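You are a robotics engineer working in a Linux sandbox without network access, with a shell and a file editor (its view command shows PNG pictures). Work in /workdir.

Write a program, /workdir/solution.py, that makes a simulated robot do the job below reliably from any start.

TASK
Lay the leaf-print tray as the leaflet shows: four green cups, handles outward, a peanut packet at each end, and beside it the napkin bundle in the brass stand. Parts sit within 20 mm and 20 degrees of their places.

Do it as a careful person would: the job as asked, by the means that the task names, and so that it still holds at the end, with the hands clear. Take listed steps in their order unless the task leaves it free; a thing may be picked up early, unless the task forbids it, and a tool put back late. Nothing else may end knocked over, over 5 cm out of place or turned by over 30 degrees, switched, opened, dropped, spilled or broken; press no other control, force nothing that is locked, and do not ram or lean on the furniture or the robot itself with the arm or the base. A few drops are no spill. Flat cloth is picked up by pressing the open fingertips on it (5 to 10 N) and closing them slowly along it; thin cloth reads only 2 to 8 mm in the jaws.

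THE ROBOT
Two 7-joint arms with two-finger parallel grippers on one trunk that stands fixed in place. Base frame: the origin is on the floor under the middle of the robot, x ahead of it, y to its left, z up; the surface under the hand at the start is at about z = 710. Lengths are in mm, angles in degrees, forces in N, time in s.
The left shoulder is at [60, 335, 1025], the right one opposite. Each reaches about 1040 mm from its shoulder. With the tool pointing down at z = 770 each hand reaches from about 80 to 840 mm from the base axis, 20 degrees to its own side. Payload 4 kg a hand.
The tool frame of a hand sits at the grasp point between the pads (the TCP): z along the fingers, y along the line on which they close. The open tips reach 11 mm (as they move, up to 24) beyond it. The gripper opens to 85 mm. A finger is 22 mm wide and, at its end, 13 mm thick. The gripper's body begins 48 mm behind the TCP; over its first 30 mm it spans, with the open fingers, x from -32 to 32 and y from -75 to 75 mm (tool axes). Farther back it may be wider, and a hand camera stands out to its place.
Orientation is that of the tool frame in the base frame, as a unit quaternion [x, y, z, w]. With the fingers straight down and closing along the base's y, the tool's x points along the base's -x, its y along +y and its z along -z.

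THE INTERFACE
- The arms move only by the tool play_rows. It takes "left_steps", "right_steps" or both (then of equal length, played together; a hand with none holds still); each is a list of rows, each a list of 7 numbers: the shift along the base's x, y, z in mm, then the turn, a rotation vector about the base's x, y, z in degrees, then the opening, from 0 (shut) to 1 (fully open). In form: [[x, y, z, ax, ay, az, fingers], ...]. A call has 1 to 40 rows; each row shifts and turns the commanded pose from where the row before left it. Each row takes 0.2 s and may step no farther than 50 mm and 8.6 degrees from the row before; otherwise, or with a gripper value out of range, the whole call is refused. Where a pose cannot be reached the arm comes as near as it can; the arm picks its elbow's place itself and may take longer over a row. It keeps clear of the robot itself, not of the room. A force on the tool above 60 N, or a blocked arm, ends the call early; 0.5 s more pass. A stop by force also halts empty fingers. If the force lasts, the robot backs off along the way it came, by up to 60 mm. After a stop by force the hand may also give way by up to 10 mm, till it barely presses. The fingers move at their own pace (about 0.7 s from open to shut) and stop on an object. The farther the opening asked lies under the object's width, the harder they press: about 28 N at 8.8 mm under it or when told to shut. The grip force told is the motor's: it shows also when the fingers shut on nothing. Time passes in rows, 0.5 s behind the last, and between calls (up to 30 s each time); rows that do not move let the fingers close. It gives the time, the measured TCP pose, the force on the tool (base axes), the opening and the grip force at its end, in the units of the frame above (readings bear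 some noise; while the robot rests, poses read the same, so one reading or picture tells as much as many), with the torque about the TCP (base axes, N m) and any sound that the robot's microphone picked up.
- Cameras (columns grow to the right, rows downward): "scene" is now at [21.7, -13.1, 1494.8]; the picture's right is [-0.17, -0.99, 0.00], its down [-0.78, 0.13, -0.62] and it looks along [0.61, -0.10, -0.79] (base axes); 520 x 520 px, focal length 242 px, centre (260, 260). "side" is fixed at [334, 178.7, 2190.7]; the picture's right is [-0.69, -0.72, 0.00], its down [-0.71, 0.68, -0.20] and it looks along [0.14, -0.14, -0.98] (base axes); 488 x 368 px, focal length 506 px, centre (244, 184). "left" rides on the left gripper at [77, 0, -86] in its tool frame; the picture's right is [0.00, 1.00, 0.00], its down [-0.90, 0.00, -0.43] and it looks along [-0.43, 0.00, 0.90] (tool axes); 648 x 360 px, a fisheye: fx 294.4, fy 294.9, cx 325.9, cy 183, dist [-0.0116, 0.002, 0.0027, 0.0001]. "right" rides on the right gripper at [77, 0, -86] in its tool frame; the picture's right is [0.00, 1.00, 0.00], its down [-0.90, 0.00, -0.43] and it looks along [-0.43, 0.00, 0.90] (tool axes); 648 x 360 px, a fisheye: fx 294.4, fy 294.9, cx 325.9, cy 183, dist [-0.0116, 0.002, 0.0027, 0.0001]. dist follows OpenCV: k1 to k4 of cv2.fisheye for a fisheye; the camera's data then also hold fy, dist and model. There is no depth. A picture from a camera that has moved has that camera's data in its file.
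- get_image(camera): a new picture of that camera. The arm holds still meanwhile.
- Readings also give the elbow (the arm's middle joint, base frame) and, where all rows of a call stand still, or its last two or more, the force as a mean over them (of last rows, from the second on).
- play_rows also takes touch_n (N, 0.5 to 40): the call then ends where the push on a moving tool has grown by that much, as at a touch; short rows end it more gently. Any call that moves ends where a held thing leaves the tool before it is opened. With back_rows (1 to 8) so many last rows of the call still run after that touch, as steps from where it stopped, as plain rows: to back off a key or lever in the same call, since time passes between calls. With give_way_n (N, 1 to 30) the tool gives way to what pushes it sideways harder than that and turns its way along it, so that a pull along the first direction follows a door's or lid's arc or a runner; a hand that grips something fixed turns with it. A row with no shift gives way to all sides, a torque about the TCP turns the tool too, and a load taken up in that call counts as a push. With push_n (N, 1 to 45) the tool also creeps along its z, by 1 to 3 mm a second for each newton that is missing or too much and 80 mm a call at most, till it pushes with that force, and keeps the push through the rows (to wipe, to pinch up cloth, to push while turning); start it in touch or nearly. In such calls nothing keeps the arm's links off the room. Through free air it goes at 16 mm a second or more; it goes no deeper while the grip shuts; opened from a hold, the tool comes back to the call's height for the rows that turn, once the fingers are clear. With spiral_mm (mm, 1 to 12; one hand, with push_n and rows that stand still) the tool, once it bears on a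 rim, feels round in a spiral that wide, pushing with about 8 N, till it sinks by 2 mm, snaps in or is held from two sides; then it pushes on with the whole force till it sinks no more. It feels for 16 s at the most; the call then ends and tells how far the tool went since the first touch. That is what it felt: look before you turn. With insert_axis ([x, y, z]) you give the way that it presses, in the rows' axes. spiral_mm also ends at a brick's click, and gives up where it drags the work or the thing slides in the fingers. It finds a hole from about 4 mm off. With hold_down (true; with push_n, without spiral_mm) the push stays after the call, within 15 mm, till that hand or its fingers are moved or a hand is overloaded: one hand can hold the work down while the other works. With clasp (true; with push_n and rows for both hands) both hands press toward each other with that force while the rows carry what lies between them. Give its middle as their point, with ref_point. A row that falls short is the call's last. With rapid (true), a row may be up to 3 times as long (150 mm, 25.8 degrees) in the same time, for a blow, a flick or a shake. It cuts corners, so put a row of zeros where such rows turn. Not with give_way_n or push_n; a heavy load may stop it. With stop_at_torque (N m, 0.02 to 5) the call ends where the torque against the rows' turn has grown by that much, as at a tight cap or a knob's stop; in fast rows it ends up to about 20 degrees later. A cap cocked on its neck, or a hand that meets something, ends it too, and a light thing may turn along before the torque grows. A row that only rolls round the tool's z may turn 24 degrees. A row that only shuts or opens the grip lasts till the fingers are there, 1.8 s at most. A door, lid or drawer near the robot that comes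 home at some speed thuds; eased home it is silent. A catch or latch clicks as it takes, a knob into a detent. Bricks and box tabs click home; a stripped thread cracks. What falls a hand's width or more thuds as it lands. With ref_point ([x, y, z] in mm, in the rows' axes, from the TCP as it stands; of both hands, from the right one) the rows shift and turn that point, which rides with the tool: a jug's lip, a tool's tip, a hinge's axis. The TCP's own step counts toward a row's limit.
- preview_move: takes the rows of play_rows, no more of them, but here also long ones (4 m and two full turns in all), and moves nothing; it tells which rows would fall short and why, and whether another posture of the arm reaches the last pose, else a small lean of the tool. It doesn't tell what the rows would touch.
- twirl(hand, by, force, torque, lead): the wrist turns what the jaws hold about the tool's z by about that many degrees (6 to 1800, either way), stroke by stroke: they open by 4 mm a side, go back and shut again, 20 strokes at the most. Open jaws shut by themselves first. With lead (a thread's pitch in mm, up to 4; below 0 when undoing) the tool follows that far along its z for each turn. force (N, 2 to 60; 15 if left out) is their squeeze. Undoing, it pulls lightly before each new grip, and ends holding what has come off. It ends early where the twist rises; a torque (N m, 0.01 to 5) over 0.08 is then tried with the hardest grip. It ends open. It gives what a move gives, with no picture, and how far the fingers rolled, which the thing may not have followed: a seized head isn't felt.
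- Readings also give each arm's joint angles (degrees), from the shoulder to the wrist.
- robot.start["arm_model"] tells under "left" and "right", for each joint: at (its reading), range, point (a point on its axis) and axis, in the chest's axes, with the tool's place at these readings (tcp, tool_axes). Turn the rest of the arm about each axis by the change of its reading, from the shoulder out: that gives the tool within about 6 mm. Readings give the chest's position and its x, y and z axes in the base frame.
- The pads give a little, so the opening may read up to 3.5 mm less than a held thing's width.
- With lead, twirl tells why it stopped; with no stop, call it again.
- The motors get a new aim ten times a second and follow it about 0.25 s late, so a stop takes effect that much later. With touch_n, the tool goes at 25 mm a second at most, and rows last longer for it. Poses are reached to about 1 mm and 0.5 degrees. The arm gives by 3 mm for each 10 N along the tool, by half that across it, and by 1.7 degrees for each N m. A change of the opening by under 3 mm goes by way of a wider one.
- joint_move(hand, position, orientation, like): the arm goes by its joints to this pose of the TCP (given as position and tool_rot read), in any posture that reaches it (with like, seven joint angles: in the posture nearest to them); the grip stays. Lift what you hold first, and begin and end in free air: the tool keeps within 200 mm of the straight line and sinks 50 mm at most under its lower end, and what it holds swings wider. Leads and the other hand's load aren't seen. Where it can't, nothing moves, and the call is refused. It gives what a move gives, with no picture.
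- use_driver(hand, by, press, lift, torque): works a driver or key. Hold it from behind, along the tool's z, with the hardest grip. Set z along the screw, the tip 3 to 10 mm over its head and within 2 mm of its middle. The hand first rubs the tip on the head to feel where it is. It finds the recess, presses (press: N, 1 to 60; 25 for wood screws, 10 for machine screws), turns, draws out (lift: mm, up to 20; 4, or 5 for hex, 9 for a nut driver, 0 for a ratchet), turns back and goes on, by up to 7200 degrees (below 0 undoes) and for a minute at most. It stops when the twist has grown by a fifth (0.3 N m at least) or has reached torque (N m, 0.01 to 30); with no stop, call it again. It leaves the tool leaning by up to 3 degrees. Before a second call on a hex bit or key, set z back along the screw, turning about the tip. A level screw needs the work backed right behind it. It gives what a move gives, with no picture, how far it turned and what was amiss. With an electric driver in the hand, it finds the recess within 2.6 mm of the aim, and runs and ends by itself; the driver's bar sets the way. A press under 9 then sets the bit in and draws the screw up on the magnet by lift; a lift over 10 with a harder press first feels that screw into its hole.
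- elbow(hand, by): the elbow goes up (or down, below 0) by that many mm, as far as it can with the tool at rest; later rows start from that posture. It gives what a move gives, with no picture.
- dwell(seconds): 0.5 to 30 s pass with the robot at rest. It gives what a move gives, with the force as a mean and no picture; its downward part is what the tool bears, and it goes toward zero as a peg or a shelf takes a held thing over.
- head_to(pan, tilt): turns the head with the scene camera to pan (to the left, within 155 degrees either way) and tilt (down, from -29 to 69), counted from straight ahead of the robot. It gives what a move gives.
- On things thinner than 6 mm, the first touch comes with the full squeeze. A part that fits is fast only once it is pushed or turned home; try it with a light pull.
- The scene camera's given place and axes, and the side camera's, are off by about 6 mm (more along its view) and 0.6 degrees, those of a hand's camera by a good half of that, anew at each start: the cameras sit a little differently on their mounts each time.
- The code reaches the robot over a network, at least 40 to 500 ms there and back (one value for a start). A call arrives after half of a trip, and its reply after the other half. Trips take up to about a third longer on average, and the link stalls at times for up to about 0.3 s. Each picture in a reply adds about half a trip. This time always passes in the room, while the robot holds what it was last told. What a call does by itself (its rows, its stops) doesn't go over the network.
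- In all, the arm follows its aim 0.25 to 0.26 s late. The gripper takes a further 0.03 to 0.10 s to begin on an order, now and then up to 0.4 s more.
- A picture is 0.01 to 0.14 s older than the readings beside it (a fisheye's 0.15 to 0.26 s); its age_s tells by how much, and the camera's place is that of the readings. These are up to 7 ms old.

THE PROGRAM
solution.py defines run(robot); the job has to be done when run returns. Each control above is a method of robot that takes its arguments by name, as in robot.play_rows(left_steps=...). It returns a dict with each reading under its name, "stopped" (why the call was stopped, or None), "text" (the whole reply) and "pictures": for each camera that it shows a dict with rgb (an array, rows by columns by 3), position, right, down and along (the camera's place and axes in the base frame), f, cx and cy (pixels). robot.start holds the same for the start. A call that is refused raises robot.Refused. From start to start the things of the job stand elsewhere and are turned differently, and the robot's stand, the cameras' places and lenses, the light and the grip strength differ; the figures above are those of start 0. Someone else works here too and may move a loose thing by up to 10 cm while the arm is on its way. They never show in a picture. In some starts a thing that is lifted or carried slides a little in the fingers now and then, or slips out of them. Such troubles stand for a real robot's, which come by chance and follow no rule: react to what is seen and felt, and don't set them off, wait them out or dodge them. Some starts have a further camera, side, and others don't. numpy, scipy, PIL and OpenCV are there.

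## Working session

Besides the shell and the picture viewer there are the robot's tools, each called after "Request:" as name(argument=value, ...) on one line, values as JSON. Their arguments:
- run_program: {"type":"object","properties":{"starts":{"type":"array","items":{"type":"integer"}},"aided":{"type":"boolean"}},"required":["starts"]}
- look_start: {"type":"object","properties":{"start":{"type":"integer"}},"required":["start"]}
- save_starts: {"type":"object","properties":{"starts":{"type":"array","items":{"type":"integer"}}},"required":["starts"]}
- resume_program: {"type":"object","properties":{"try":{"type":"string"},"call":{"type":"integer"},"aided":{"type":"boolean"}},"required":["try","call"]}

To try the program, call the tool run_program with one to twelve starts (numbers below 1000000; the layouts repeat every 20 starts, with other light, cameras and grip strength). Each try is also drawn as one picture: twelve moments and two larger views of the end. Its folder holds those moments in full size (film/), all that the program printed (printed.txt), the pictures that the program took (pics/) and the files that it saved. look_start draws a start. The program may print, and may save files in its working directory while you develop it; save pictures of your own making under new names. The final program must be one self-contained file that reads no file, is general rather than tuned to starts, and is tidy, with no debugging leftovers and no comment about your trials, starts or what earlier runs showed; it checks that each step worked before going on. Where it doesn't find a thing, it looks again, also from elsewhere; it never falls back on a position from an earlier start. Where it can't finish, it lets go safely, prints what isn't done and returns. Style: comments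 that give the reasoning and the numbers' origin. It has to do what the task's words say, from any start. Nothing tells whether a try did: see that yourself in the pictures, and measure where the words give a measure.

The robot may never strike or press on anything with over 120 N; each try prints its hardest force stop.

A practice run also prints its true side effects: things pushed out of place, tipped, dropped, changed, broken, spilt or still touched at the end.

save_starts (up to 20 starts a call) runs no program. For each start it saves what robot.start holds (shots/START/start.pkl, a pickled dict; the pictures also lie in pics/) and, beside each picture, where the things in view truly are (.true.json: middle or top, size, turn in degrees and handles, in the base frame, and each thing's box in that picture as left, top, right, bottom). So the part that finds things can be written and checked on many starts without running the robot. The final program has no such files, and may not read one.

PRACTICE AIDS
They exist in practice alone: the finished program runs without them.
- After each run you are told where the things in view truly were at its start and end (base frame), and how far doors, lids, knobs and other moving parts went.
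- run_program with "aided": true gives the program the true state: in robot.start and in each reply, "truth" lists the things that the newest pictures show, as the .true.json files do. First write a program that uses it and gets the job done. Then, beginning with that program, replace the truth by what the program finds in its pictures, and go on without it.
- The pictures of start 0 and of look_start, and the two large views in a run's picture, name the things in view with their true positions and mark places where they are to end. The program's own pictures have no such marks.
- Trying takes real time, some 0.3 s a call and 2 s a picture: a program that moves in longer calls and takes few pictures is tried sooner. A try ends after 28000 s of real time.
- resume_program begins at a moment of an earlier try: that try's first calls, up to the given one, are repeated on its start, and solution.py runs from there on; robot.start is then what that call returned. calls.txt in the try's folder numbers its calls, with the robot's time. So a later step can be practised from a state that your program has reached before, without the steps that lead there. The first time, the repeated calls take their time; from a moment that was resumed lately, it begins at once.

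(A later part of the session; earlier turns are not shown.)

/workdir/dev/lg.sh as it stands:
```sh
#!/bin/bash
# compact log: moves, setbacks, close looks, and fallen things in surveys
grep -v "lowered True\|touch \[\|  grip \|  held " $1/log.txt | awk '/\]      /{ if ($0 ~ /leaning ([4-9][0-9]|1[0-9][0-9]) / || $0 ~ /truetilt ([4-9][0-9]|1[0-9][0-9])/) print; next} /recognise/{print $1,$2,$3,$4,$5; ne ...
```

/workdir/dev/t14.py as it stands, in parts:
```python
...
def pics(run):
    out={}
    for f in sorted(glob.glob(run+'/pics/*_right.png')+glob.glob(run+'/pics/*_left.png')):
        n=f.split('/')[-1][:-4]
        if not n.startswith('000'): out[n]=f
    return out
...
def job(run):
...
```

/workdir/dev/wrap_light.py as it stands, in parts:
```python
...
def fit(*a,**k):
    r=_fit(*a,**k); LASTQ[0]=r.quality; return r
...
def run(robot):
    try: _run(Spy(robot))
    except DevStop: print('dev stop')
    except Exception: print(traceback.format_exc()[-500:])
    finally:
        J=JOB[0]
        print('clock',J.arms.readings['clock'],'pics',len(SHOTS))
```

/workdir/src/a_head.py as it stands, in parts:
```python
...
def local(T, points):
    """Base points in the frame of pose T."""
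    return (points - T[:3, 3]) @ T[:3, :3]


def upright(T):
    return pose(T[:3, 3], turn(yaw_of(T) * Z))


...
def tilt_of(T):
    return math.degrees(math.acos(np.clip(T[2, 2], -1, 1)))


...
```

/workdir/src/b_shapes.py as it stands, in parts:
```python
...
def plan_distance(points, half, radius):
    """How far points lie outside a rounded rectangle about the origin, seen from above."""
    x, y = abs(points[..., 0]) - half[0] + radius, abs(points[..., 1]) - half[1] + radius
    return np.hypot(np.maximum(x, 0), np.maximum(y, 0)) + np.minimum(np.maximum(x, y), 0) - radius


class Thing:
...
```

Request:
run_program(starts=[4012,4013,4014,4015,4016,4017,4018,4019,4005,4008,4003,4009])

```text
start 4012: the program ran to its end; ended at 463 s after 236 calls; force stops 0; side effects: none; picture: runs/028_start4012/film.png
truly, at the start (base frame, mm): green cup middle [564.0, -184.0, 750.0], turned -113.0 degrees; green cup middle [590.0, -341.0, 745.0], turned 36.0 degrees; green cup middle [391.0, -205.0, 750.0], turned 94.0 degrees; green cup middle [416.0, -406.0, 745.0], turned -157.0 degrees; peanut packet middle [475.0, 107.0, 728.0], turned -87.0 degrees; peanut packet middle [475.0, 23.0, 728.0], turned -92.0 degrees; brass napkin stand middle [475.0, -47.0, 752.0], turned 0.0 degrees; napkin bundle middle [475.0, -105.0, 770.0], turned 0.0 degrees; snack board middle [475.0, -120.0, 727.0], turned -90.0 degrees; leaflet middle [830.0, 222.0, 830.0], turned -90.0 degrees; placemat middle [757.0, -175.0, 710.0]; leaf-print serving tray middle [762.0, -172.0, 720.0], turned -89.0 degrees
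truly, at the end (base frame, mm): green cup middle [709.0, -132.0, 746.0], turned -178.0 degrees; green cup middle [814.0, -130.0, 746.0], turned 1.0 degrees; green cup middle [711.0, -210.0, 746.0], turned 178.0 degrees; green cup middle [815.0, -209.0, 746.0], turned 1.0 degrees; peanut packet middle [763.0, -285.0, 724.0], turned -89.0 degrees; peanut packet middle [760.0, -55.0, 724.0], turned -89.0 degrees; brass napkin stand middle [766.0, -433.0, 744.0], turned 2.0 degrees; napkin bundle middle [770.0, -433.0, 766.0], turned 1.0 degrees; paper napkin middle [677.0, 611.0, 742.0]; paper napkin middle [682.0, 602.0, 743.0]; paper napkin middle [681.0, 614.0, 743.0]; zip bag middle [690.0, 613.0, 739.0]; snack packet middle [712.0, 527.0, 743.0], turned 89.0 degrees; napkin holder middle [672.0, 654.0, 727.0], turned 39.0 degrees; snack packet middle [712.0, 526.0, 724.0], turned 90.0 degrees
The tray is laid.
clock 463.4 pics 52

start 4013: the program ran to its end; ended at 630 s after 270 calls; force stops 0; side effects: none; picture: runs/028_start4013/film.png
truly, at the start (base frame, mm): green cup middle [697.0, -63.0, 750.0], turned 37.0 degrees; green cup middle [711.0, -160.0, 750.0], turned 5.0 degrees; green cup middle [549.0, -72.0, 750.0], turned -66.0 degrees; green cup middle [508.0, -230.0, 744.0], turned -170.0 degrees; peanut packet middle [645.0, 295.0, 724.0], turned -162.0 degrees; peanut packet middle [615.0, 156.0, 728.0], turned -90.0 degrees; brass napkin stand middle [617.0, 86.0, 752.0], turned 2.0 degrees; napkin bundle middle [618.0, 29.0, 770.0], turned 2.0 degrees; snack board middle [619.0, 14.0, 727.0], turned -88.0 degrees
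truly, at the end (base frame, mm): green cup middle [965.0, 21.0, 746.0], turned 3.0 degrees; green cup middle [968.0, -59.0, 746.0], turned 2.0 degrees; green cup middle [863.0, 18.0, 746.0], turned -180.0 degrees; green cup middle [862.0, -62.0, 746.0], turned 179.0 degrees; peanut packet middle [910.0, 94.0, 724.0], turned -89.0 degrees; peanut packet middle [915.0, -134.0, 724.0], turned -90.0 degrees; brass napkin stand middle [916.0, -283.0, 744.0], turned 1.0 degrees; napkin bundle middle [918.0, -283.0, 766.0], turned 1.0 degrees
The tray is laid.
clock 630.3 pics 59

start 4014: the program ran to its end; ended at 475 s after 234 calls; force stops 0; side effects: none; picture: runs/028_start4014/film.png
truly, at the start (base frame, mm): green cup middle [680.0, -129.0, 748.0], turned 135.0 degrees; green cup middle [669.0, -333.0, 750.0], turned -46.0 degrees; green cup middle [508.0, -131.0, 750.0], turned -132.0 degrees; green cup middle [488.0, -289.0, 750.0], turned -93.0 degrees; peanut packet middle [662.0, 212.0, 723.0], turned -80.0 degrees; peanut packet middle [645.0, 83.0, 728.0], turned -93.0 degrees; brass napkin stand middle [575.0, 3.0, 752.0], turned 0.0 degrees; napkin bundle middle [575.0, -55.0, 770.0], turned 0.0 degrees; snack board middle [575.0, -70.0, 727.0], turned -90.0 degrees; leaflet middle [930.0, 272.0, 830.0], turned -90.0 degrees; teaspoon middle [800.0, -475.0, 717.0], turned 5.0 degrees; placemat middle [858.0, -124.0, 710.0]; leaf-print serving tray middle [862.0, -122.0, 720.0], turned -88.0 degrees; teaspoon middle [805.0, -525.0, 717.0], turned -4.0 degrees
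truly, at the end (base frame, mm): green cup middle [810.0, -81.0, 746.0], turned -180.0 degrees; green cup middle [914.0, -79.0, 746.0], turned 3.0 degrees; green cup middle [810.0, -159.0, 746.0], turned 179.0 degrees; green cup middle [915.0, -158.0, 746.0], turned -2.0 degrees; peanut packet middle [859.0, -7.0, 724.0], turned -94.0 degrees; peanut packet middle [865.0, -235.0, 724.0], turned -89.0 degrees; brass napkin stand middle [867.0, -385.0, 744.0], turned 1.0 degrees; napkin bundle middle [867.0, -384.0, 766.0], turned 1.0 degrees
The tray is laid.
clock 475.0 pics 52

start 4015: the program ran to its end; ended at 513 s after 234 calls; force stops 0; side effects: none; picture: runs/028_start4015/film.png
truly, at the start (base frame, mm): green cup middle [675.0, -97.0, 750.0], turned 32.0 degrees; green cup middle [694.0, -266.0, 744.0], turned -5.0 degrees; green cup middle [495.0, -85.0, 750.0], turned -123.0 degrees; green cup middle [552.0, -228.0, 750.0], turned -161.0 degrees; peanut packet middle [599.0, 235.0, 728.0], turned -40.0 degrees; peanut packet middle [575.0, 123.0, 728.0], turned -91.0 degrees; brass napkin stand middle [576.0, 53.0, 752.0], turned 1.0 degrees; napkin bundle middle [576.0, -5.0, 770.0], turned 1.0 degrees; snack board middle [576.0, -20.0, 727.0], turned -89.0 degrees
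truly, at the end (base frame, mm): green cup middle [913.0, -108.0, 746.0], turned -4.0 degrees; green cup middle [913.0, -29.0, 746.0], turned 1.0 degrees; green cup middle [809.0, -31.0, 746.0], turned 175.0 degrees; green cup middle [810.0, -110.0, 746.0], turned -180.0 degrees; peanut packet middle [867.0, -184.0, 724.0], turned -90.0 degrees; peanut packet middle [858.0, 40.0, 724.0], turned -94.0 degrees; brass napkin stand middle [868.0, -335.0, 744.0], turned 1.0 degrees; napkin bundle middle [867.0, -335.0, 766.0], turned 1.0 degrees
The tray is laid.
clock 513.0 pics 52

start 4016: the program ran to its end; ended at 693 s after 317 calls; force stops 0; side effects: none; picture: runs/028_start4016/film.png
truly, at the start (base frame, mm): green cup middle [736.0, -200.0, 749.0], turned -137.0 degrees; green cup middle [704.0, -299.0, 750.0], turned 161.0 degrees; green cup middle [518.0, -164.0, 745.0], turned 114.0 degrees; green cup middle [515.0, -341.0, 745.0], turned 104.0 degrees; peanut packet middle [614.0, 172.0, 728.0], turned 91.0 degrees; peanut packet middle [634.0, 63.0, 728.0], turned -92.0 degrees; brass napkin stand middle [634.0, -7.0, 752.0], turned 0.0 degrees; napkin bundle middle [633.0, -65.0, 770.0], turned 0.0 degrees; snack board middle [633.0, -80.0, 727.0], turned -90.0 degrees
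truly, at the end (base frame, mm): green cup middle [862.0, -79.0, 746.0], turned -179.0 degrees; green cup middle [862.0, -159.0, 746.0], turned 179.0 degrees; green cup middle [964.0, -77.0, 746.0], turned 1.0 degrees; green cup middle [966.0, -157.0, 746.0], turned -4.0 degrees; peanut packet middle [912.0, -3.0, 724.0], turned -89.0 degrees; peanut packet middle [914.0, -232.0, 724.0], turned -87.0 degrees; brass napkin stand middle [916.0, -383.0, 744.0], turned 1.0 degrees; napkin bundle middle [915.0, -382.0, 766.0], turned 1.0 degrees
Looking again: no hold of the stand
The tray is laid.
clock 693.4 pics 68

start 4017: the program ran to its end; ended at 628 s after 269 calls; force stops 0; side effects: none; picture: runs/028_start4017/film.png
truly, at the start (base frame, mm): green cup middle [679.0, -97.0, 748.0], turned 166.0 degrees; green cup middle [662.0, -182.0, 750.0], turned 5.0 degrees; green cup middle [464.0, -70.0, 748.0], turned -50.0 degrees; green cup middle [489.0, -288.0, 747.0], turned 162.0 degrees; peanut packet middle [622.0, 212.0, 728.0], turned 87.0 degrees; peanut packet middle [586.0, 128.0, 728.0], turned -96.0 degrees; brass napkin stand middle [581.0, 58.0, 752.0], turned -4.0 degrees; napkin bundle middle [577.0, 0.0, 770.0], turned -4.0 degrees; snack board middle [576.0, -15.0, 727.0], turned -94.0 degrees
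truly, at the end (base frame, mm): green cup middle [811.0, -32.0, 746.0], turned -178.0 degrees; green cup middle [913.0, -35.0, 746.0], turned -2.0 degrees; green cup middle [915.0, -108.0, 746.0], turned -1.0 degrees; green cup middle [812.0, -107.0, 746.0], turned 177.0 degrees; peanut packet middle [859.0, 42.0, 724.0], turned -87.0 degrees; peanut packet middle [865.0, -184.0, 724.0], turned -91.0 degrees; brass napkin stand middle [865.0, -337.0, 744.0], turned 1.0 degrees; napkin bundle middle [868.0, -337.0, 766.0], turned 1.0 degrees
The tray is laid.
clock 627.5 pics 59

start 4018: the program ran to its end; ended at 510 s after 250 calls; force stops 0; side effects: none; picture: runs/028_start4018/film.png
truly, at the start (base frame, mm): green cup middle [558.0, -123.0, 750.0], turned 95.0 degrees; green cup middle [597.0, -259.0, 745.0], turned -66.0 degrees; green cup middle [386.0, -88.0, 750.0], turned -128.0 degrees; green cup middle [450.0, -288.0, 750.0], turned -101.0 degrees; peanut packet middle [475.0, 207.0, 728.0], turned -87.0 degrees; peanut packet middle [475.0, 123.0, 728.0], turned -92.0 degrees; brass napkin stand middle [475.0, 53.0, 752.0], turned 0.0 degrees; napkin bundle middle [475.0, -5.0, 770.0], turned 0.0 degrees; snack board middle [475.0, -20.0, 727.0], turned -90.0 degrees; placemat middle [757.0, -75.0, 710.0]; leaf-print serving tray middle [762.0, -72.0, 720.0], turned -89.0 degrees; teaspoon middle [700.0, -425.0, 717.0], turned 5.0 degrees; leaflet middle [839.0, 327.0, 830.0], turned -91.0 degrees; teaspoon middle [705.0, -475.0, 717.0], turned -4.0 degrees
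truly, at the end (base frame, mm): green cup middle [812.0, -108.0, 746.0], turned 2.0 degrees; green cup middle [814.0, -29.0, 746.0], turned 2.0 degrees; green cup middle [710.0, -32.0, 746.0], turned -180.0 degrees; green cup middle [710.0, -111.0, 746.0], turned 177.0 degrees; peanut packet middle [765.0, -186.0, 724.0], turned -89.0 degrees; peanut packet middle [760.0, 45.0, 724.0], turned -89.0 degrees; brass napkin stand middle [766.0, -335.0, 744.0], turned 1.0 degrees; napkin bundle middle [765.0, -333.0, 766.0], turned 1.0 degrees; snack packet middle [712.0, 627.0, 743.0], turned 89.0 degrees; paper napkin middle [682.0, 702.0, 743.0]; paper napkin middle [677.0, 711.0, 742.0]
The tray is laid.
clock 510.3 pics 56

start 4019: the program ran to its end; ended at 505 s after 241 calls; force stops 0; side effects: none; picture: runs/028_start4019/film.png
truly, at the start (base frame, mm): green cup middle [602.0, -168.0, 750.0], turned 175.0 degrees; green cup middle [611.0, -293.0, 750.0], turned 101.0 degrees; green cup middle [470.0, -127.0, 746.0], turned -78.0 degrees; green cup middle [493.0, -344.0, 750.0], turned 33.0 degrees; peanut packet middle [594.0, 134.0, 728.0], turned -89.0 degrees; peanut packet middle [591.0, 50.0, 728.0], turned -94.0 degrees; brass napkin stand middle [589.0, -20.0, 752.0], turned -2.0 degrees; napkin bundle middle [588.0, -78.0, 770.0], turned -2.0 degrees; snack board middle [587.0, -93.0, 727.0], turned -92.0 degrees
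truly, at the end (base frame, mm): green cup middle [813.0, -133.0, 746.0], turned -179.0 degrees; green cup middle [811.0, -212.0, 746.0], turned 179.0 degrees; green cup middle [917.0, -208.0, 746.0], turned 3.0 degrees; green cup middle [916.0, -130.0, 746.0], turned 3.0 degrees; peanut packet middle [865.0, -287.0, 724.0], turned -89.0 degrees; peanut packet middle [863.0, -60.0, 724.0], turned -85.0 degrees; brass napkin stand middle [869.0, -436.0, 744.0], turned 1.0 degrees; napkin bundle middle [867.0, -435.0, 766.0], turned 1.0 degrees
The tray is laid.
clock 505.0 pics 53

start 4005: the program ran to its end; ended at 842 s after 360 calls; force stops 0; side effects: none; picture: runs/028_start4005/film.png
truly, at the start (base frame, mm): green cup middle [710.0, -105.0, 750.0], turned 113.0 degrees; green cup middle [707.0, -275.0, 750.0], turned -74.0 degrees; green cup middle [511.0, -92.0, 746.0], turned -95.0 degrees; green cup middle [558.0, -278.0, 749.0], turned 135.0 degrees; peanut packet middle [653.0, 254.0, 728.0], turned 85.0 degrees; peanut packet middle [625.0, 136.0, 728.0], turned -92.0 degrees; brass napkin stand middle [625.0, 66.0, 752.0], turned 0.0 degrees; napkin bundle middle [624.0, 8.0, 770.0], turned 0.0 degrees; snack board middle [624.0, -7.0, 727.0], turned -90.0 degrees
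truly, at the end (base frame, mm): green cup middle [861.0, -112.0, 746.0], turned -179.0 degrees; green cup middle [965.0, -30.0, 746.0], turned -1.0 degrees; green cup middle [970.0, -98.0, 746.0], turned 3.0 degrees; green cup middle [861.0, -30.0, 746.0], turned -174.0 degrees; peanut packet middle [911.0, 44.0, 724.0], turned -88.0 degrees; peanut packet middle [923.0, -183.0, 724.0], turned -94.0 degrees; brass napkin stand middle [917.0, -336.0, 744.0], turned 1.0 degrees; napkin bundle middle [916.0, -334.0, 766.0], turned 1.0 degrees
Looking again: no hold of the cup
The tray is laid.
clock 842.3 pics 81

start 4008: the program ran to its end; ended at 518 s after 256 calls; force stops 0; side effects: none; picture: runs/028_start4008/film.png
truly, at the start (base frame, mm): green cup middle [639.0, -137.0, 750.0], turned 130.0 degrees; green cup middle [672.0, -257.0, 748.0], turned 171.0 degrees; green cup middle [464.0, -132.0, 748.0], turned -52.0 degrees; green cup middle [490.0, -321.0, 747.0], turned 153.0 degrees; peanut packet middle [577.0, 200.0, 728.0], turned -103.0 degrees; peanut packet middle [571.0, 102.0, 728.0], turned -93.0 degrees; brass napkin stand middle [570.0, 32.0, 752.0], turned -1.0 degrees; napkin bundle middle [570.0, -26.0, 770.0], turned -1.0 degrees; snack board middle [569.0, -41.0, 727.0], turned -91.0 degrees; teaspoon middle [800.0, -475.0, 717.0], turned 5.0 degrees; teaspoon middle [805.0, -525.0, 717.0], turned -4.0 degrees; placemat middle [857.0, -125.0, 710.0]; leaf-print serving tray middle [862.0, -122.0, 720.0], turned -89.0 degrees
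truly, at the end (base frame, mm): green cup middle [916.0, -158.0, 746.0], turned 0.0 degrees; green cup middle [812.0, -82.0, 746.0], turned -180.0 degrees; green cup middle [914.0, -79.0, 746.0], turned 5.0 degrees; green cup middle [810.0, -161.0, 746.0], turned 180.0 degrees; peanut packet middle [861.0, -3.0, 724.0], turned -89.0 degrees; peanut packet middle [865.0, -239.0, 724.0], turned -89.0 degrees; brass napkin stand middle [867.0, -386.0, 744.0], turned 1.0 degrees; napkin bundle middle [868.0, -385.0, 766.0], turned 1.0 degrees
The tray is laid.
clock 518.1 pics 55

start 4003: the program ran to its end; ended at 505 s after 234 calls; force stops 0; side effects: none; picture: runs/028_start4003/film.png
truly, at the start (base frame, mm): green cup middle [626.0, -181.0, 750.0], turned 33.0 degrees; green cup middle [573.0, -406.0, 744.0], turned -119.0 degrees; green cup middle [458.0, -222.0, 750.0], turned 178.0 degrees; green cup middle [453.0, -355.0, 750.0], turned -138.0 degrees; peanut packet middle [525.0, 107.0, 728.0], turned -87.0 degrees; peanut packet middle [525.0, 23.0, 728.0], turned -92.0 degrees; brass napkin stand middle [525.0, -47.0, 752.0], turned 0.0 degrees; napkin bundle middle [525.0, -105.0, 770.0], turned 0.0 degrees; snack board middle [525.0, -120.0, 727.0], turned -90.0 degrees; teaspoon middle [750.0, -525.0, 717.0], turned 5.0 degrees; placemat middle [807.0, -175.0, 710.0]; leaf-print serving tray middle [812.0, -172.0, 719.0], turned -89.0 degrees; leaflet middle [894.0, 227.0, 830.0], turned -91.0 degrees; teaspoon middle [755.0, -575.0, 717.0], turned -4.0 degrees
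truly, at the end (base frame, mm): green cup middle [870.0, -207.0, 746.0], turned 2.0 degrees; green cup middle [867.0, -132.0, 746.0], turned 1.0 degrees; green cup middle [762.0, -133.0, 746.0], turned -180.0 degrees; green cup middle [762.0, -210.0, 746.0], turned 177.0 degrees; peanut packet middle [816.0, -287.0, 724.0], turned -89.0 degrees; peanut packet middle [814.0, -58.0, 724.0], turned -86.0 degrees; brass napkin stand middle [817.0, -436.0, 744.0], turned 1.0 degrees; napkin bundle middle [817.0, -435.0, 766.0], turned 1.0 degrees
The tray is laid.
clock 504.8 pics 52

start 4009: the program ran to its end; ended at 572 s after 263 calls; force stops 0; side effects: none; picture: runs/028_start4009/film.png
truly, at the start (base frame, mm): green cup middle [481.0, -142.0, 750.0], turned 125.0 degrees; green cup middle [450.0, -296.0, 746.0], turned -12.0 degrees; green cup middle [337.0, -92.0, 750.0], turned 31.0 degrees; green cup middle [352.0, -255.0, 750.0], turned 102.0 degrees; peanut packet middle [507.0, 246.0, 728.0], turned -58.0 degrees; peanut packet middle [411.0, 132.0, 728.0], turned -93.0 degrees; brass napkin stand middle [410.0, 62.0, 752.0], turned -1.0 degrees; napkin bundle middle [408.0, 4.0, 770.0], turned -1.0 degrees; snack board middle [408.0, -11.0, 727.0], turned -91.0 degrees; leaflet middle [780.0, 322.0, 830.0], turned -90.0 degrees; leaf-print serving tray middle [712.0, -72.0, 720.0], turned -89.0 degrees; placemat middle [707.0, -75.0, 710.0]; teaspoon middle [650.0, -425.0, 717.0], turned 5.0 degrees; teaspoon middle [655.0, -475.0, 717.0], turned -4.0 degrees
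truly, at the end (base frame, mm): green cup middle [766.0, -32.0, 746.0], turned 4.0 degrees; green cup middle [663.0, -114.0, 746.0], turned -173.0 degrees; green cup middle [662.0, -33.0, 746.0], turned -170.0 degrees; green cup middle [766.0, -113.0, 746.0], turned -1.0 degrees; peanut packet middle [712.0, 42.0, 724.0], turned -86.0 degrees; peanut packet middle [715.0, -187.0, 724.0], turned -89.0 degrees; brass napkin stand middle [718.0, -336.0, 744.0], turned 1.0 degrees; napkin bundle middle [717.0, -337.0, 766.0], turned 1.0 degrees; snack packet middle [662.0, 627.0, 743.0], turned 89.0 degrees; paper napkin middle [632.0, 702.0, 743.0]; paper napkin middle [630.0, 706.0, 741.0]; paper napkin middle [627.0, 711.0, 742.0]; paper napkin middle [631.0, 714.0, 743.0]; snack packet middle [662.0, 626.0, 724.0], turned 90.0 degrees; teaspoon middle [655.0, -475.0, 717.0], turned -4.0 degrees; zip bag middle [640.0, 713.0, 739.0]
Looking again: no hold of the cup
The tray is laid.
clock 571.9 pics 58
```

```bash
cd /workdir && cat > dev/chk.py <<'EOF'
# usage: lines "start  c x y yaw (x4)  p x y yaw (x2)  s x y yaw  b x y yaw"
import sys,math,numpy as np
TR={12:(762,-172),13:(912,-22),14:(862,-122),15:(862,-72),16:(912,-122),17:(862,-72),18:(762,-72),19:(862,-172),5:(912,-72),8:(862,-122),3:(812,-172),9:(712,-72)}
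a=math.radians(1.5); R=np.array([[math.cos(a),-math.sin(a)],[math.sin(a),math.cos(a)]])
for l in sys.stdin:
    v=list(map(float,l.split())); st=int(v[0]); P=np.array(v[1:]).reshape(-1,3)
    t=np.array(TR.get(st%20) or (round((P[:4,0].mean()-12)/50)*50+12,round((P[:4,1].mean()+22)/50)*50-22),float)
    G=[[(49,39,0),(49,-39,0),(-49,39,180),(-49,-39,180)]]*4+[[(0,112,-90),(0,-112,-90)]]*2+[[(0,-264,0)]]*2
    out=[]
    for i,(p,g) in enumerate(zip(P,G)):
        d,y=min((np.linalg.norm(p[:2]-t-R@q[:2]),abs((p[2]-1.5-q[2]+(180 if i<4 else 90))%(360 if i<4 else 180)-(180 if i<4 else 90))) for q in map(np.array,g)); out.append((d,y))
    print(st,t,'worst %.1f mm %.0f deg'%tuple(np.max(out,0)),' '.join('%.0f'%d for d,_ in out))
EOF
python3 dev/chk.py <<'EOF'
4012 709 -132 -178 814 -130 1 711 -210 178 815 -209 1 763 -285 -89 760 -55 -89 766 -433 2 770 -433 1
4013 965 21 3 968 -59 2 863 18 -180 862 -62 179 910 94 -89 915 -134 -90 916 -283 1 918 -283 1
4014 810 -81 -180 914 -79 3 810 -159 179 915 -158 -2 859 -7 -94 865 -235 -89 867 -385 1 867 -384 1
4015 913 -108 -4 913 -29 1 809 -31 175 810 -110 -180 867 -184 -90 858 40 -94 868 -335 1 867 -335 1
4016 862 -79 -179 862 -159 179 964 -77 1 966 -157 -4 912 -3 -89 914 -232 -87 916 -383 1 915 -382 1
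4017 811 -32 -178 913 -35 -2 915 -108 -1 812 -107 177 859 42 -87 865 -184 -91 865 -337 1 868 -337 1
4018 812 -108 2 814 -29 2 710 -32 -180 710 -111 177 765 -186 -89 760 45 -89 766 -335 1 765 -333 1
4019 813 -133 -179 811 -212 179 917 -208 3 916 -130 3 865 -287 -89 863 -60 -85 869 -436 1 867 -435 1
4005 861 -112 -179 965 -30 -1 970 -98 3 861 -30 -174 911 44 -88 923 -183 -94 917 -336 1 916 -334 1
4008 916 -158 0 812 -82 -180 914 -79 5 810 -161 180 861 -3 -89 865 -239 -89 867 -386 1 868 -385 1
4003 870 -207 2 867 -132 1 762 -133 -180 762 -210 177 816 -287 -89 814 -58 -86 817 -436 1 817 -435 1
4009 766 -32 4 663 -114 -173 662 -33 -170 766 -113 -1 712 42 -86 715 -187 -89 718 -336 1 717 -337 1
EOF
W=160 bash dev/lg.sh runs/028_start4005; grep "tray at" runs/028_start4005/log.txt | cut -c1-120
```

```text
4012 [ 762. -172.] worst 5.1 mm 4 deg 4 4 4 3 2 5 4 3
4013 [912. -22.] worst 6.0 mm 2 deg 6 6 3 2 4 0 4 3
4014 [ 862. -122.] worst 5.2 mm 6 deg 4 5 5 3 3 1 2 3
4015 [862. -72.] worst 4.6 mm 6 deg 2 4 4 5 2 1 1 2
4016 [ 912. -122.] worst 7.6 mm 6 deg 5 4 6 5 8 2 4 6
4017 [862. -72.] worst 5.6 mm 4 deg 3 4 3 6 2 0 4 1
4018 [762. -72.] worst 5.1 mm 4 deg 2 5 3 4 2 5 3 5
4019 [ 862. -172.] worst 6.3 mm 4 deg 2 3 5 6 3 4 0 2
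4005 [912. -72.] worst 14.2 mm 6 deg 3 5 14 4 4 8 2 3
4008 [ 862. -122.] worst 7.3 mm 4 deg 4 2 5 4 7 5 2 1
4003 [ 812. -172.] worst 8.4 mm 4 deg 8 7 1 3 3 5 2 2
4009 [712. -72.] worst 6.0 mm 8 deg 6 2 1 5 4 3 1 2
[57 p7] recognise True 4s
[57 p7] MOVE cup at (703, -266, 718) t -72 l 0 -> [951.5 -30.9 714. ] yaw 1 tip 0 | right pitch 58 cost 2.1 room [20.3 81.1] 1s
[72 p8] close cup at (703, -266, 718) t -72 l 0 q1.00 
[102 p10] close cup at (951, -31, 714) t -2 l 0 q0.88 
[102 p10] MOVE cup at (712, -114, 718) t 114 l 0 -> [ 667.2 -112.7 718.2] yaw -20 tip 0 | right pitch 12 cost 4.3 room [75.1 37.4] 4s
[122 p11] close cup at (712, -114, 718) t 114 l 0 q0.89 
[152 p13] close cup at (667, -113, 718) t -23 l 0 q0.84 
[152 p13] MOVE cup at (667, -113, 718) t -23 l 0 -> [ 953.2 -108.8 714. ] yaw 1 tip 0 | right pitch 58 cost 2.2 room [24.5 9.1] 0s
[164 p14] close cup at (667, -116, 718) t -20 l 0 q0.95 
[172 p14] stop play_rows row 8 (right hand): the held thing left the tool [ 663.8 -117.3 817.5] [0.1 0.3 0.9]
[176 p14] SETBACK no hold of the cup
[204 p19] recognise True 1s
[204 p19] MOVE cup at (503, -83, 714) t -93 l 0 -> [ 953.2 -108.8 714. ] yaw 1 tip 0 | right pitch 58 cost 3.2 room [30.3 9.5] 0s
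[217 p20] close cup at (503, -83, 714) t -93 l 0 q0.96 
[252 p22] close cup at (956, -100, 714) t 4 l 0 q0.61 
[252 p22] MOVE cup at (562, -275, 717) t 133 l 18 -> [867.5 -32.7 714. ] yaw -179 tip 0 | right pitch 42 cost 1.0 room [99. 18.6] 1s
[267 p23] close cup at (562, -275, 717) t 133 l 18 q0.83 
[303 p25] close cup at (867, -33, 714) t -179 l 0 q0.78 
[303 p25] MOVE cup at (664, -114, 718) t -26 l 0 -> [ 667.2 -112.7 718.2] yaw -120 tip 0 | right pitch 0 cost 3.0 room [44.6 74.3] 1s
[317 p26] close cup at (664, -114, 718) t -29 l 0 q0.82 
[345 p28] close cup at (667, -113, 718) t -120 l 0 q0.83 
[345 p28] MOVE cup at (667, -113, 718) t -120 l 0 -> [ 869.2 -110.7 714. ] yaw -179 tip 0 | right pitch 42 cost 1.0 room [86.2 9.6] 0s
[361 p29] close cup at (667, -113, 718) t -117 l 0 q0.95 
[389 p31] close cup at (869, -111, 714) t -176 l 0 q0.77 
[416 p36] recognise True 2s
[416 p36] MOVE stand at (623, 65, 718) t 0 l 0 -> [ 916.2 -334.7 710. ] yaw 1 tip 0 | right pitch 33 cost 1.0 room [18.7 99. ] 0s
[426 p37] close stand at (623, 65, 718) t 0 l 0 q0.70 
[467 p39] close stand at (916, -335, 710) t 1 l 0 q0.70 
[492 p44] recognise True 1s
[538 p49] recognise True 1s
[565 p54] recognise True 3s
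[565 p54] MOVE bundle at (623, 8, 718) t -0 l 0 -> [ 916.2 -334.7 713. ] yaw 1 tip 0 | right pitch 33 cost 0.6 room [99. 10.5] 0s
[577 p55] close bundle at (623, 8, 718) t -0 l 0 q0.91 
[592 p56] close stand at (916, -335, 710) t 1 l 0 q0.67 
[610 p57] close bundle at (916, -335, 713) t 1 l 0 q0.88 
[635 p62] recognise True 1s
[635 p62] MOVE packet at (622, 135, 718) t -2 l 0 -> [ 912.9 -184.7 728. ] yaw 1 tip 15 | right pitch 42 cost 2.4 room [10. 11.8] 2s
[646 p63] close packet at (622, 135, 718) t -2 l 0 q0.73 
[684 p65] close packet at (920, -184, 714) t -4 l 0 q0.66 
[684 p65] MOVE packet at (652, 253, 718) t 175 l 0 -> [652.7 127.3 718.2] yaw 60 tip 0 | left pitch 0 cost 7.6 room [10. 10.8] 5s
[731 p70] close packet at (652, 253, 718) t 175 l 0 q0.67 
[761 p72] close packet at (653, 127, 718) t 60 l 0 q0.53 
[761 p72] MOVE packet at (653, 127, 718) t 60 l 0 -> [907.8 43.2 733.7] yaw 1 tip 21 | left pitch 42 cost 4.1 room [10. 11.9] 1s
[777 p73] close packet at (653, 127, 718) t 60 l 0 q0.62 
[805 p75] close packet at (908, 43, 714) t 1 l 0 q0.62 
[837 p80] recognise True 1s
[57 p7]      tray at (910, -71, 711), turned 1, leaning 0 q0.51 
[204 p19]      tray at (910, -71, 711), turned 1, leaning 0 q0.51 
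[416 p36]      tray at (910, -71, 711), turned 1, leaning 0 q0.51 
[492 p44]      tray at (910, -71, 711), turned 1, leaning 0 q0.51 
[538 p49]      tray at (910, -71, 711), turned 1, leaning 0 q0.51 
[565 p54]      tray at (910, -71, 711), turned 1, leaning 0 q0.51 
[635 p62]      tray at (910, -71, 711), turned 1, leaning 0 q0.51 
[837 p80]      tray at (910, -71, 711), turned 1, leaning 0 q0.51 
```

```bash
cd /workdir && for s in 4016 4009; do echo == $s; grep -B7 -A1 "SETBACK" runs/028_start$s/log.txt | cut -c1-190; done; grep -h "stop " runs/028_*/log.txt | grep -v "touch" | cut -c1-160
```

```text
== 4016
[308 p27]      stand at (632, -5, 718), turned -180, leaning 0 q0.59 
[308 p27]      packet at (614, 173, 718), turned -178, leaning 0 q0.67 
[308 p27]      packet at (631, 64, 718), turned -2, leaning 0 q0.58 
[308 p27] MOVE stand at (632, -5, 718), turned -180, leaning 0 -> [ 916.1 -382.6  710. ] yaw -179 tip 0 | right pitch 33 tcp [  1.8 -10.8  70.8] cost 1.1 room [19.1 99. ] 0s
[318 p28]    close stand at (632, -5, 718), turned -180, leaning 0 q0.64 
[324 p28]    grip 2.5 [-0.3  0.6  0.2] [-0.02, -0.02, 0.05]
[324 p28]    stop play_rows row 10 (right hand): the held thing left the tool [630.6   4.9 876.9] [0.1 0.8 0.7]
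[330 p28] SETBACK no hold of the stand
[355 p33] recognise True 2s {'right': array([ 4.2,  6.3,  2.2, -0. , -0.1,  0.1])}
== 4009
[184 p15]    stop play_rows row 13 (right hand): touch [669.9 -35.5 765.2] [ 0.5 -0.2  1.2]
[187 p15]    lowered True -3.4
[194 p16]    close cup at (671, -33, 714), turned -167, leaning 0 q0.57 
[194 p16] MOVE cup at (441, -288, 715), turned -15, leaning 14 -> [ 670.6 -112.3  714. ] yaw -179 tip 0 | right pitch 14 tcp [-0.8 -0.8 54.6] cost 0.8 room [99.  13.7] 0s
[203 p17]    close cup at (441, -288, 715), turned -15, leaning 14 q0.60 
[210 p17]    grip 58.6 [-0.1  0.4  3. ] [0.03, 0.01, -0.02]
[210 p17]    stop play_rows row 8 (right hand): the held thing left the tool [ 440.7 -301.   806.8] [-0.2 -1.3 -0.6]
[214 p17] SETBACK no hold of the cup
[243 p22] recognise True 2s {'right': array([-0.2, -2.7, -1.4,  0.2,  0.2, -0.1])}
[172 p14]    stop play_rows row 8 (right hand): the held thing left the tool [ 663.8 -117.3  817.5] [0.1 0.3 0.9]
[210 p17]    stop play_rows row 8 (right hand): the held thing left the tool [ 440.7 -301.   806.8] [-0.2 -1.3 -0.6]
[324 p28]    stop play_rows row 10 (right hand): the held thing left the tool [630.6   4.9 876.9] [0.1 0.8 0.7]
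```

```bash
cd /workdir && cat dev/vt.py; cat > dev/t15.py <<'EOF'
exec(open('dev/t14.py').read())
from multiprocessing import Pool
def one(run):
    J,V=job(run); P=pics(run); names=list(P)
    v=V(int(names[1][:3]),int(names[7][:3])); out=[]
    for p in J.scene.parts:
        if p.kind in('cup','packet'):
            th=p; oth=[o for o in J.scene.parts if o is not p]
            for _ in range(2): th=fit(th,v,oth,(10,10,5,12,12,15))
            st=fit(Thing(p.kind,upright(th.T)),v,oth,(10,10,3,.01,.01,10),5)
            e=lambda T: plan_distance(local(J.scene.board.T,T[:3,3]),(95,265),0)
            out.append(f'{run[-4:]} {p.kind:6} ({p.T[0,3]:.0f},{p.T[1,3]:.0f}) used l{tilt_of(p.T):2.0f} | free l{tilt_of(th.T):4.1f} q{th.quality:.2f} edge {e(th.T):4.0f} z{th.T[2,3]:.1f} | standing q{st.quality:.2f} ratio {st.quality/th.quality:.2f} edge {e(st.T):4.0f} z{st.T[2,3]:.1f}')
    return out
if __name__=='__main__':
    with Pool(4) as p:
        for o in p.map(one,sys.argv[1:]): print('\n'.join(o))
EOF
nproc; OMP_NUM_THREADS=1 python3 dev/t15.py runs/028_start40* > tmp/lean.txt; awk '{for(i=1;i<=NF;i++) if($i=="edge"){e=$(i+1);break}; if(e>-12) print}' tmp/lean.txt; echo; awk '{for(i=1;i<=NF;i++) if($i=="edge"){e=$(i+1);break}; if(e<=-12) print}' tmp/lean.txt | sed 's/.*free l *//' | awk '{print $1}' | sort -n | tail -8 | tr '\n' ' '
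```

```text
import sys, pickle, time, glob; sys.path.insert(0,'dev')
from PIL import Image
from cam import sheet
for f in sorted(glob.glob('src/*.py')): exec(compile(open(f).read(), f, 'exec'))
np.set_printoptions(precision=1,suppress=True,linewidth=200)
NAMES={'green cup':'cup','peanut packet':'packet','brass napkin stand':'stand','napkin bundle':'bundle','leaf-print serving tray':'tray','snack board':'board'}
def mkviews(S, err=np.zeros(6), white=None):
    w = white_of(S[0]['rgb']) if white is None else white
    return [View(c,w,err,pose(*c['tcp']),c['width']) for c in S]
def truths(S):
    out={}
    for c in S:
        for t in c['truth'] or []:
            if t['name'] in NAMES: out[(t['name'],tuple(t['centre']))]=t
    return list(out.values())
def box_centre(th):
    return apply(th.T,{'cup':(10,0,31.5),'packet':(0,0,9.5),'stand':(0,0,34),'bundle':(0,0,52.5),'tray':(0,0,8.5),'board':(0,0,17)}[th.kind])
def compare(th,TT):
    c=[t for t in TT if NAMES[t['name']]==th.kind]
    if not c: return None
    t=min(c,key=lambda t:np.linalg.norm(box_centre(th)-t['centre']))
    yaw=t['yaw']+(90 if th.kind in('packet','tray','board') else 0)
    dy=wrap(yaw_of(th.T)-yaw)
    if th.kind in('stand','bundle','tray','board'): dy=wrap(2*dy)/2
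    return box_centre(th)-t['centre'],dy,tilt_of(th.T)-t['tilt'],t
def draw(v,things,k=1):
    im=np.ascontiguousarray((np.clip(v.rgb,0,1)**.8*255).astype(np.uint8)); im[v.clear==0]=im[v.clear==0]//2+np.uint8([0,0,70])
    im=cv2.resize(im,None,fx=k,fy=k,interpolation=cv2.INTER_CUBIC)
    for th in things:
        pts=[p for _,p,_ in outlines(th,v)]+([apply(th.T,HANDLE)] if th.kind=='cup' else [])
        for p in pts:
            for u in v.project(p):
                if abs(u).max()<2000: cv2.circle(im,tuple(((u+.5)*k-.5).round().astype(int)),0 if k==1 else 1,(255,0,255),-1)
    return im
import os
def loadset(path):
    S=pickle.load(open(path+'/shots.pkl','rb')); TT=truths(S)
    f=path+'/cal.npy'
    if not os.path.exists(f):
        V=mkviews(S); g=list(guesses('tray',0*X,V[:1],(750,-100),1))[0]
        g=fit(g,V[:1],doubt=(30,30,1,.1,.1,8),search=20)
        np.save(f,calibrate(V[:5],g))
    return S,TT,mkviews(S,np.load(f))
def show(th,TT):
    c=compare(th,TT)
    return f'{th.kind:6s} q{th.quality:.2f} '+('' if c is None else f'd{c[0]} yaw{c[1]:6.1f} tilt{c[2]:5.1f} (true tilt {c[3]["tilt"]})')
def loadrec(path, recal=False):
    R=pickle.load(open(path+'/rec.pkl','rb')); S=R['shots']
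    mk=lambda c,e: View(c,R['white'][c['hand']],e,pose(*c['tcp']),c['width'])
    if recal:
        for h in R['mount']:
            I=[i for i,c in enumerate(S) if c['hand']==h][(h=='right'):][:4]
            tray=[Thing(k,T) for k,T in S[I[0]]['things'] if k=='tray'][0]
            R['mount'][h]=calibrate([mk(S[i],np.zeros(6)) for i in I],tray)
    class L:
        def __getitem__(s,i): return [s[j] for j in range(*i.indices(len(S)))] if isinstance(i,slice) else mk(S[i],R['mount'].get(S[i]['hand'],np.zeros(6)))
    return R,S,L()
def true_things(S):
    out=[]
    for t in truths(S):
        k=NAMES[t['name']]; R=turn((t['yaw']+(90 if k in('packet','tray','board') else 0))*Z)
        off={'cup':(10,0,31.5),'packet':(0,0,9.5),'stand':(0,0,34),'bundle':(0,0,52.5),'tray':(0,0,8.5),'board':(0,0,17)}[k]
        th=Thing(k,pose(np.array(t['centre'])-R@off,R)); th.tilt=t['tilt']; out.append(th)
    return out
2
multiprocessing.pool.RemoteTraceback: 
"""
Traceback (most recent call last):
  File "/workdir/dev/t15.py", line 4, in one
    J,V=job(run); P=pics(run); names=list(P)
        ~~~^^^^^
  File "<string>", line 18, in job
  File "src/c_vision.py", line 67, in mount
    self.origin = self.picture['position'] + axes @ error[:3]
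                                                    ~~~~~^^^^
TypeError: 'NoneType' object is not subscriptable
"""

The above exception was the direct cause of the following exception:

Traceback (most recent call last):
  File "/workdir/dev/t15.py", line 16, in <module>
    for o in p.map(one,sys.argv[1:]): print('\n'.join(o))
             ~~~~~^^^^^^^^^^^^^^^^^^
TypeError: 'NoneType' object is not subscriptable
```

```bash
cd /workdir && for r in runs/028_start40*; do echo $r $(ls $r/pics | wc -l) $(ls $r/pics | grep png | head -16 | tr '\n' ' '); done | cut -c1-330; grep -h "recognise" runs/028_*/log.txt | grep -v "right" | head
```

```text
runs/028_start4003 112 000_left.png 000_right.png 000_scene.png 000_side.png 006_right.png 010_right.png 013_right.png 017_right.png 021_right.png 025_right.png 029_right.png 032_right.png 037_right.png 045_right.png 054_right.png 060_right.png
runs/028_start4005 170 000_left.png 000_right.png 000_scene.png 000_side.png 006_right.png 010_right.png 014_right.png 018_right.png 022_right.png 026_right.png 029_right.png 033_right.png 038_right.png 046_right.png 056_right.png 063_right.png
runs/028_start4008 118 000_left.png 000_right.png 000_scene.png 000_side.png 006_right.png 010_right.png 014_right.png 017_right.png 021_right.png 025_right.png 028_right.png 032_right.png 037_right.png 048_right.png 057_right.png 064_right.png
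runs/028_start4009 124 000_left.png 000_right.png 000_scene.png 000_side.png 006_right.png 010_right.png 014_right.png 018_right.png 022_right.png 026_right.png 029_right.png 033_right.png 038_right.png 046_right.png 055_right.png 061_right.png
runs/028_start4012 112 000_left.png 000_right.png 000_scene.png 000_side.png 006_right.png 009_right.png 013_right.png 017_right.png 021_right.png 025_right.png 028_right.png 032_right.png 037_right.png 045_right.png 054_right.png 060_right.png
runs/028_start4013 126 000_left.png 000_right.png 000_scene.png 000_side.png 006_right.png 010_right.png 014_right.png 018_right.png 022_right.png 026_right.png 030_right.png 033_right.png 038_right.png 046_right.png 056_right.png 063_right.png
runs/028_start4014 112 000_left.png 000_right.png 000_scene.png 000_side.png 006_right.png 010_right.png 014_right.png 017_right.png 021_right.png 025_right.png 028_right.png 032_right.png 037_right.png 045_right.png 054_right.png 060_right.png
runs/028_start4015 112 000_left.png 000_right.png 000_scene.png 000_side.png 006_right.png 010_right.png 013_right.png 017_right.png 021_right.png 025_right.png 029_right.png 032_right.png 037_right.png 045_right.png 054_right.png 060_right.png
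runs/028_start4016 144 000_left.png 000_right.png 000_scene.png 000_side.png 006_right.png 010_right.png 014_right.png 018_right.png 022_right.png 026_right.png 029_right.png 033_right.png 038_right.png 049_right.png 059_right.png 066_right.png
runs/028_start4017 126 000_left.png 000_right.png 000_scene.png 000_side.png 006_right.png 010_right.png 014_right.png 018_right.png 022_right.png 026_right.png 030_right.png 033_right.png 038_right.png 046_right.png 056_right.png 062_right.png
runs/028_start4018 120 000_left.png 000_right.png 000_scene.png 000_side.png 006_right.png 010_right.png 013_right.png 017_right.png 021_right.png 025_right.png 028_right.png 032_right.png 037_right.png 045_right.png 054_right.png 060_right.png
runs/028_start4019 114 000_left.png 000_right.png 000_scene.png 000_side.png 006_right.png 009_right.png 014_right.png 017_right.png 021_right.png 025_right.png 029_right.png 032_right.png 036_right.png 041_right.png 052_right.png 062_right.png
```

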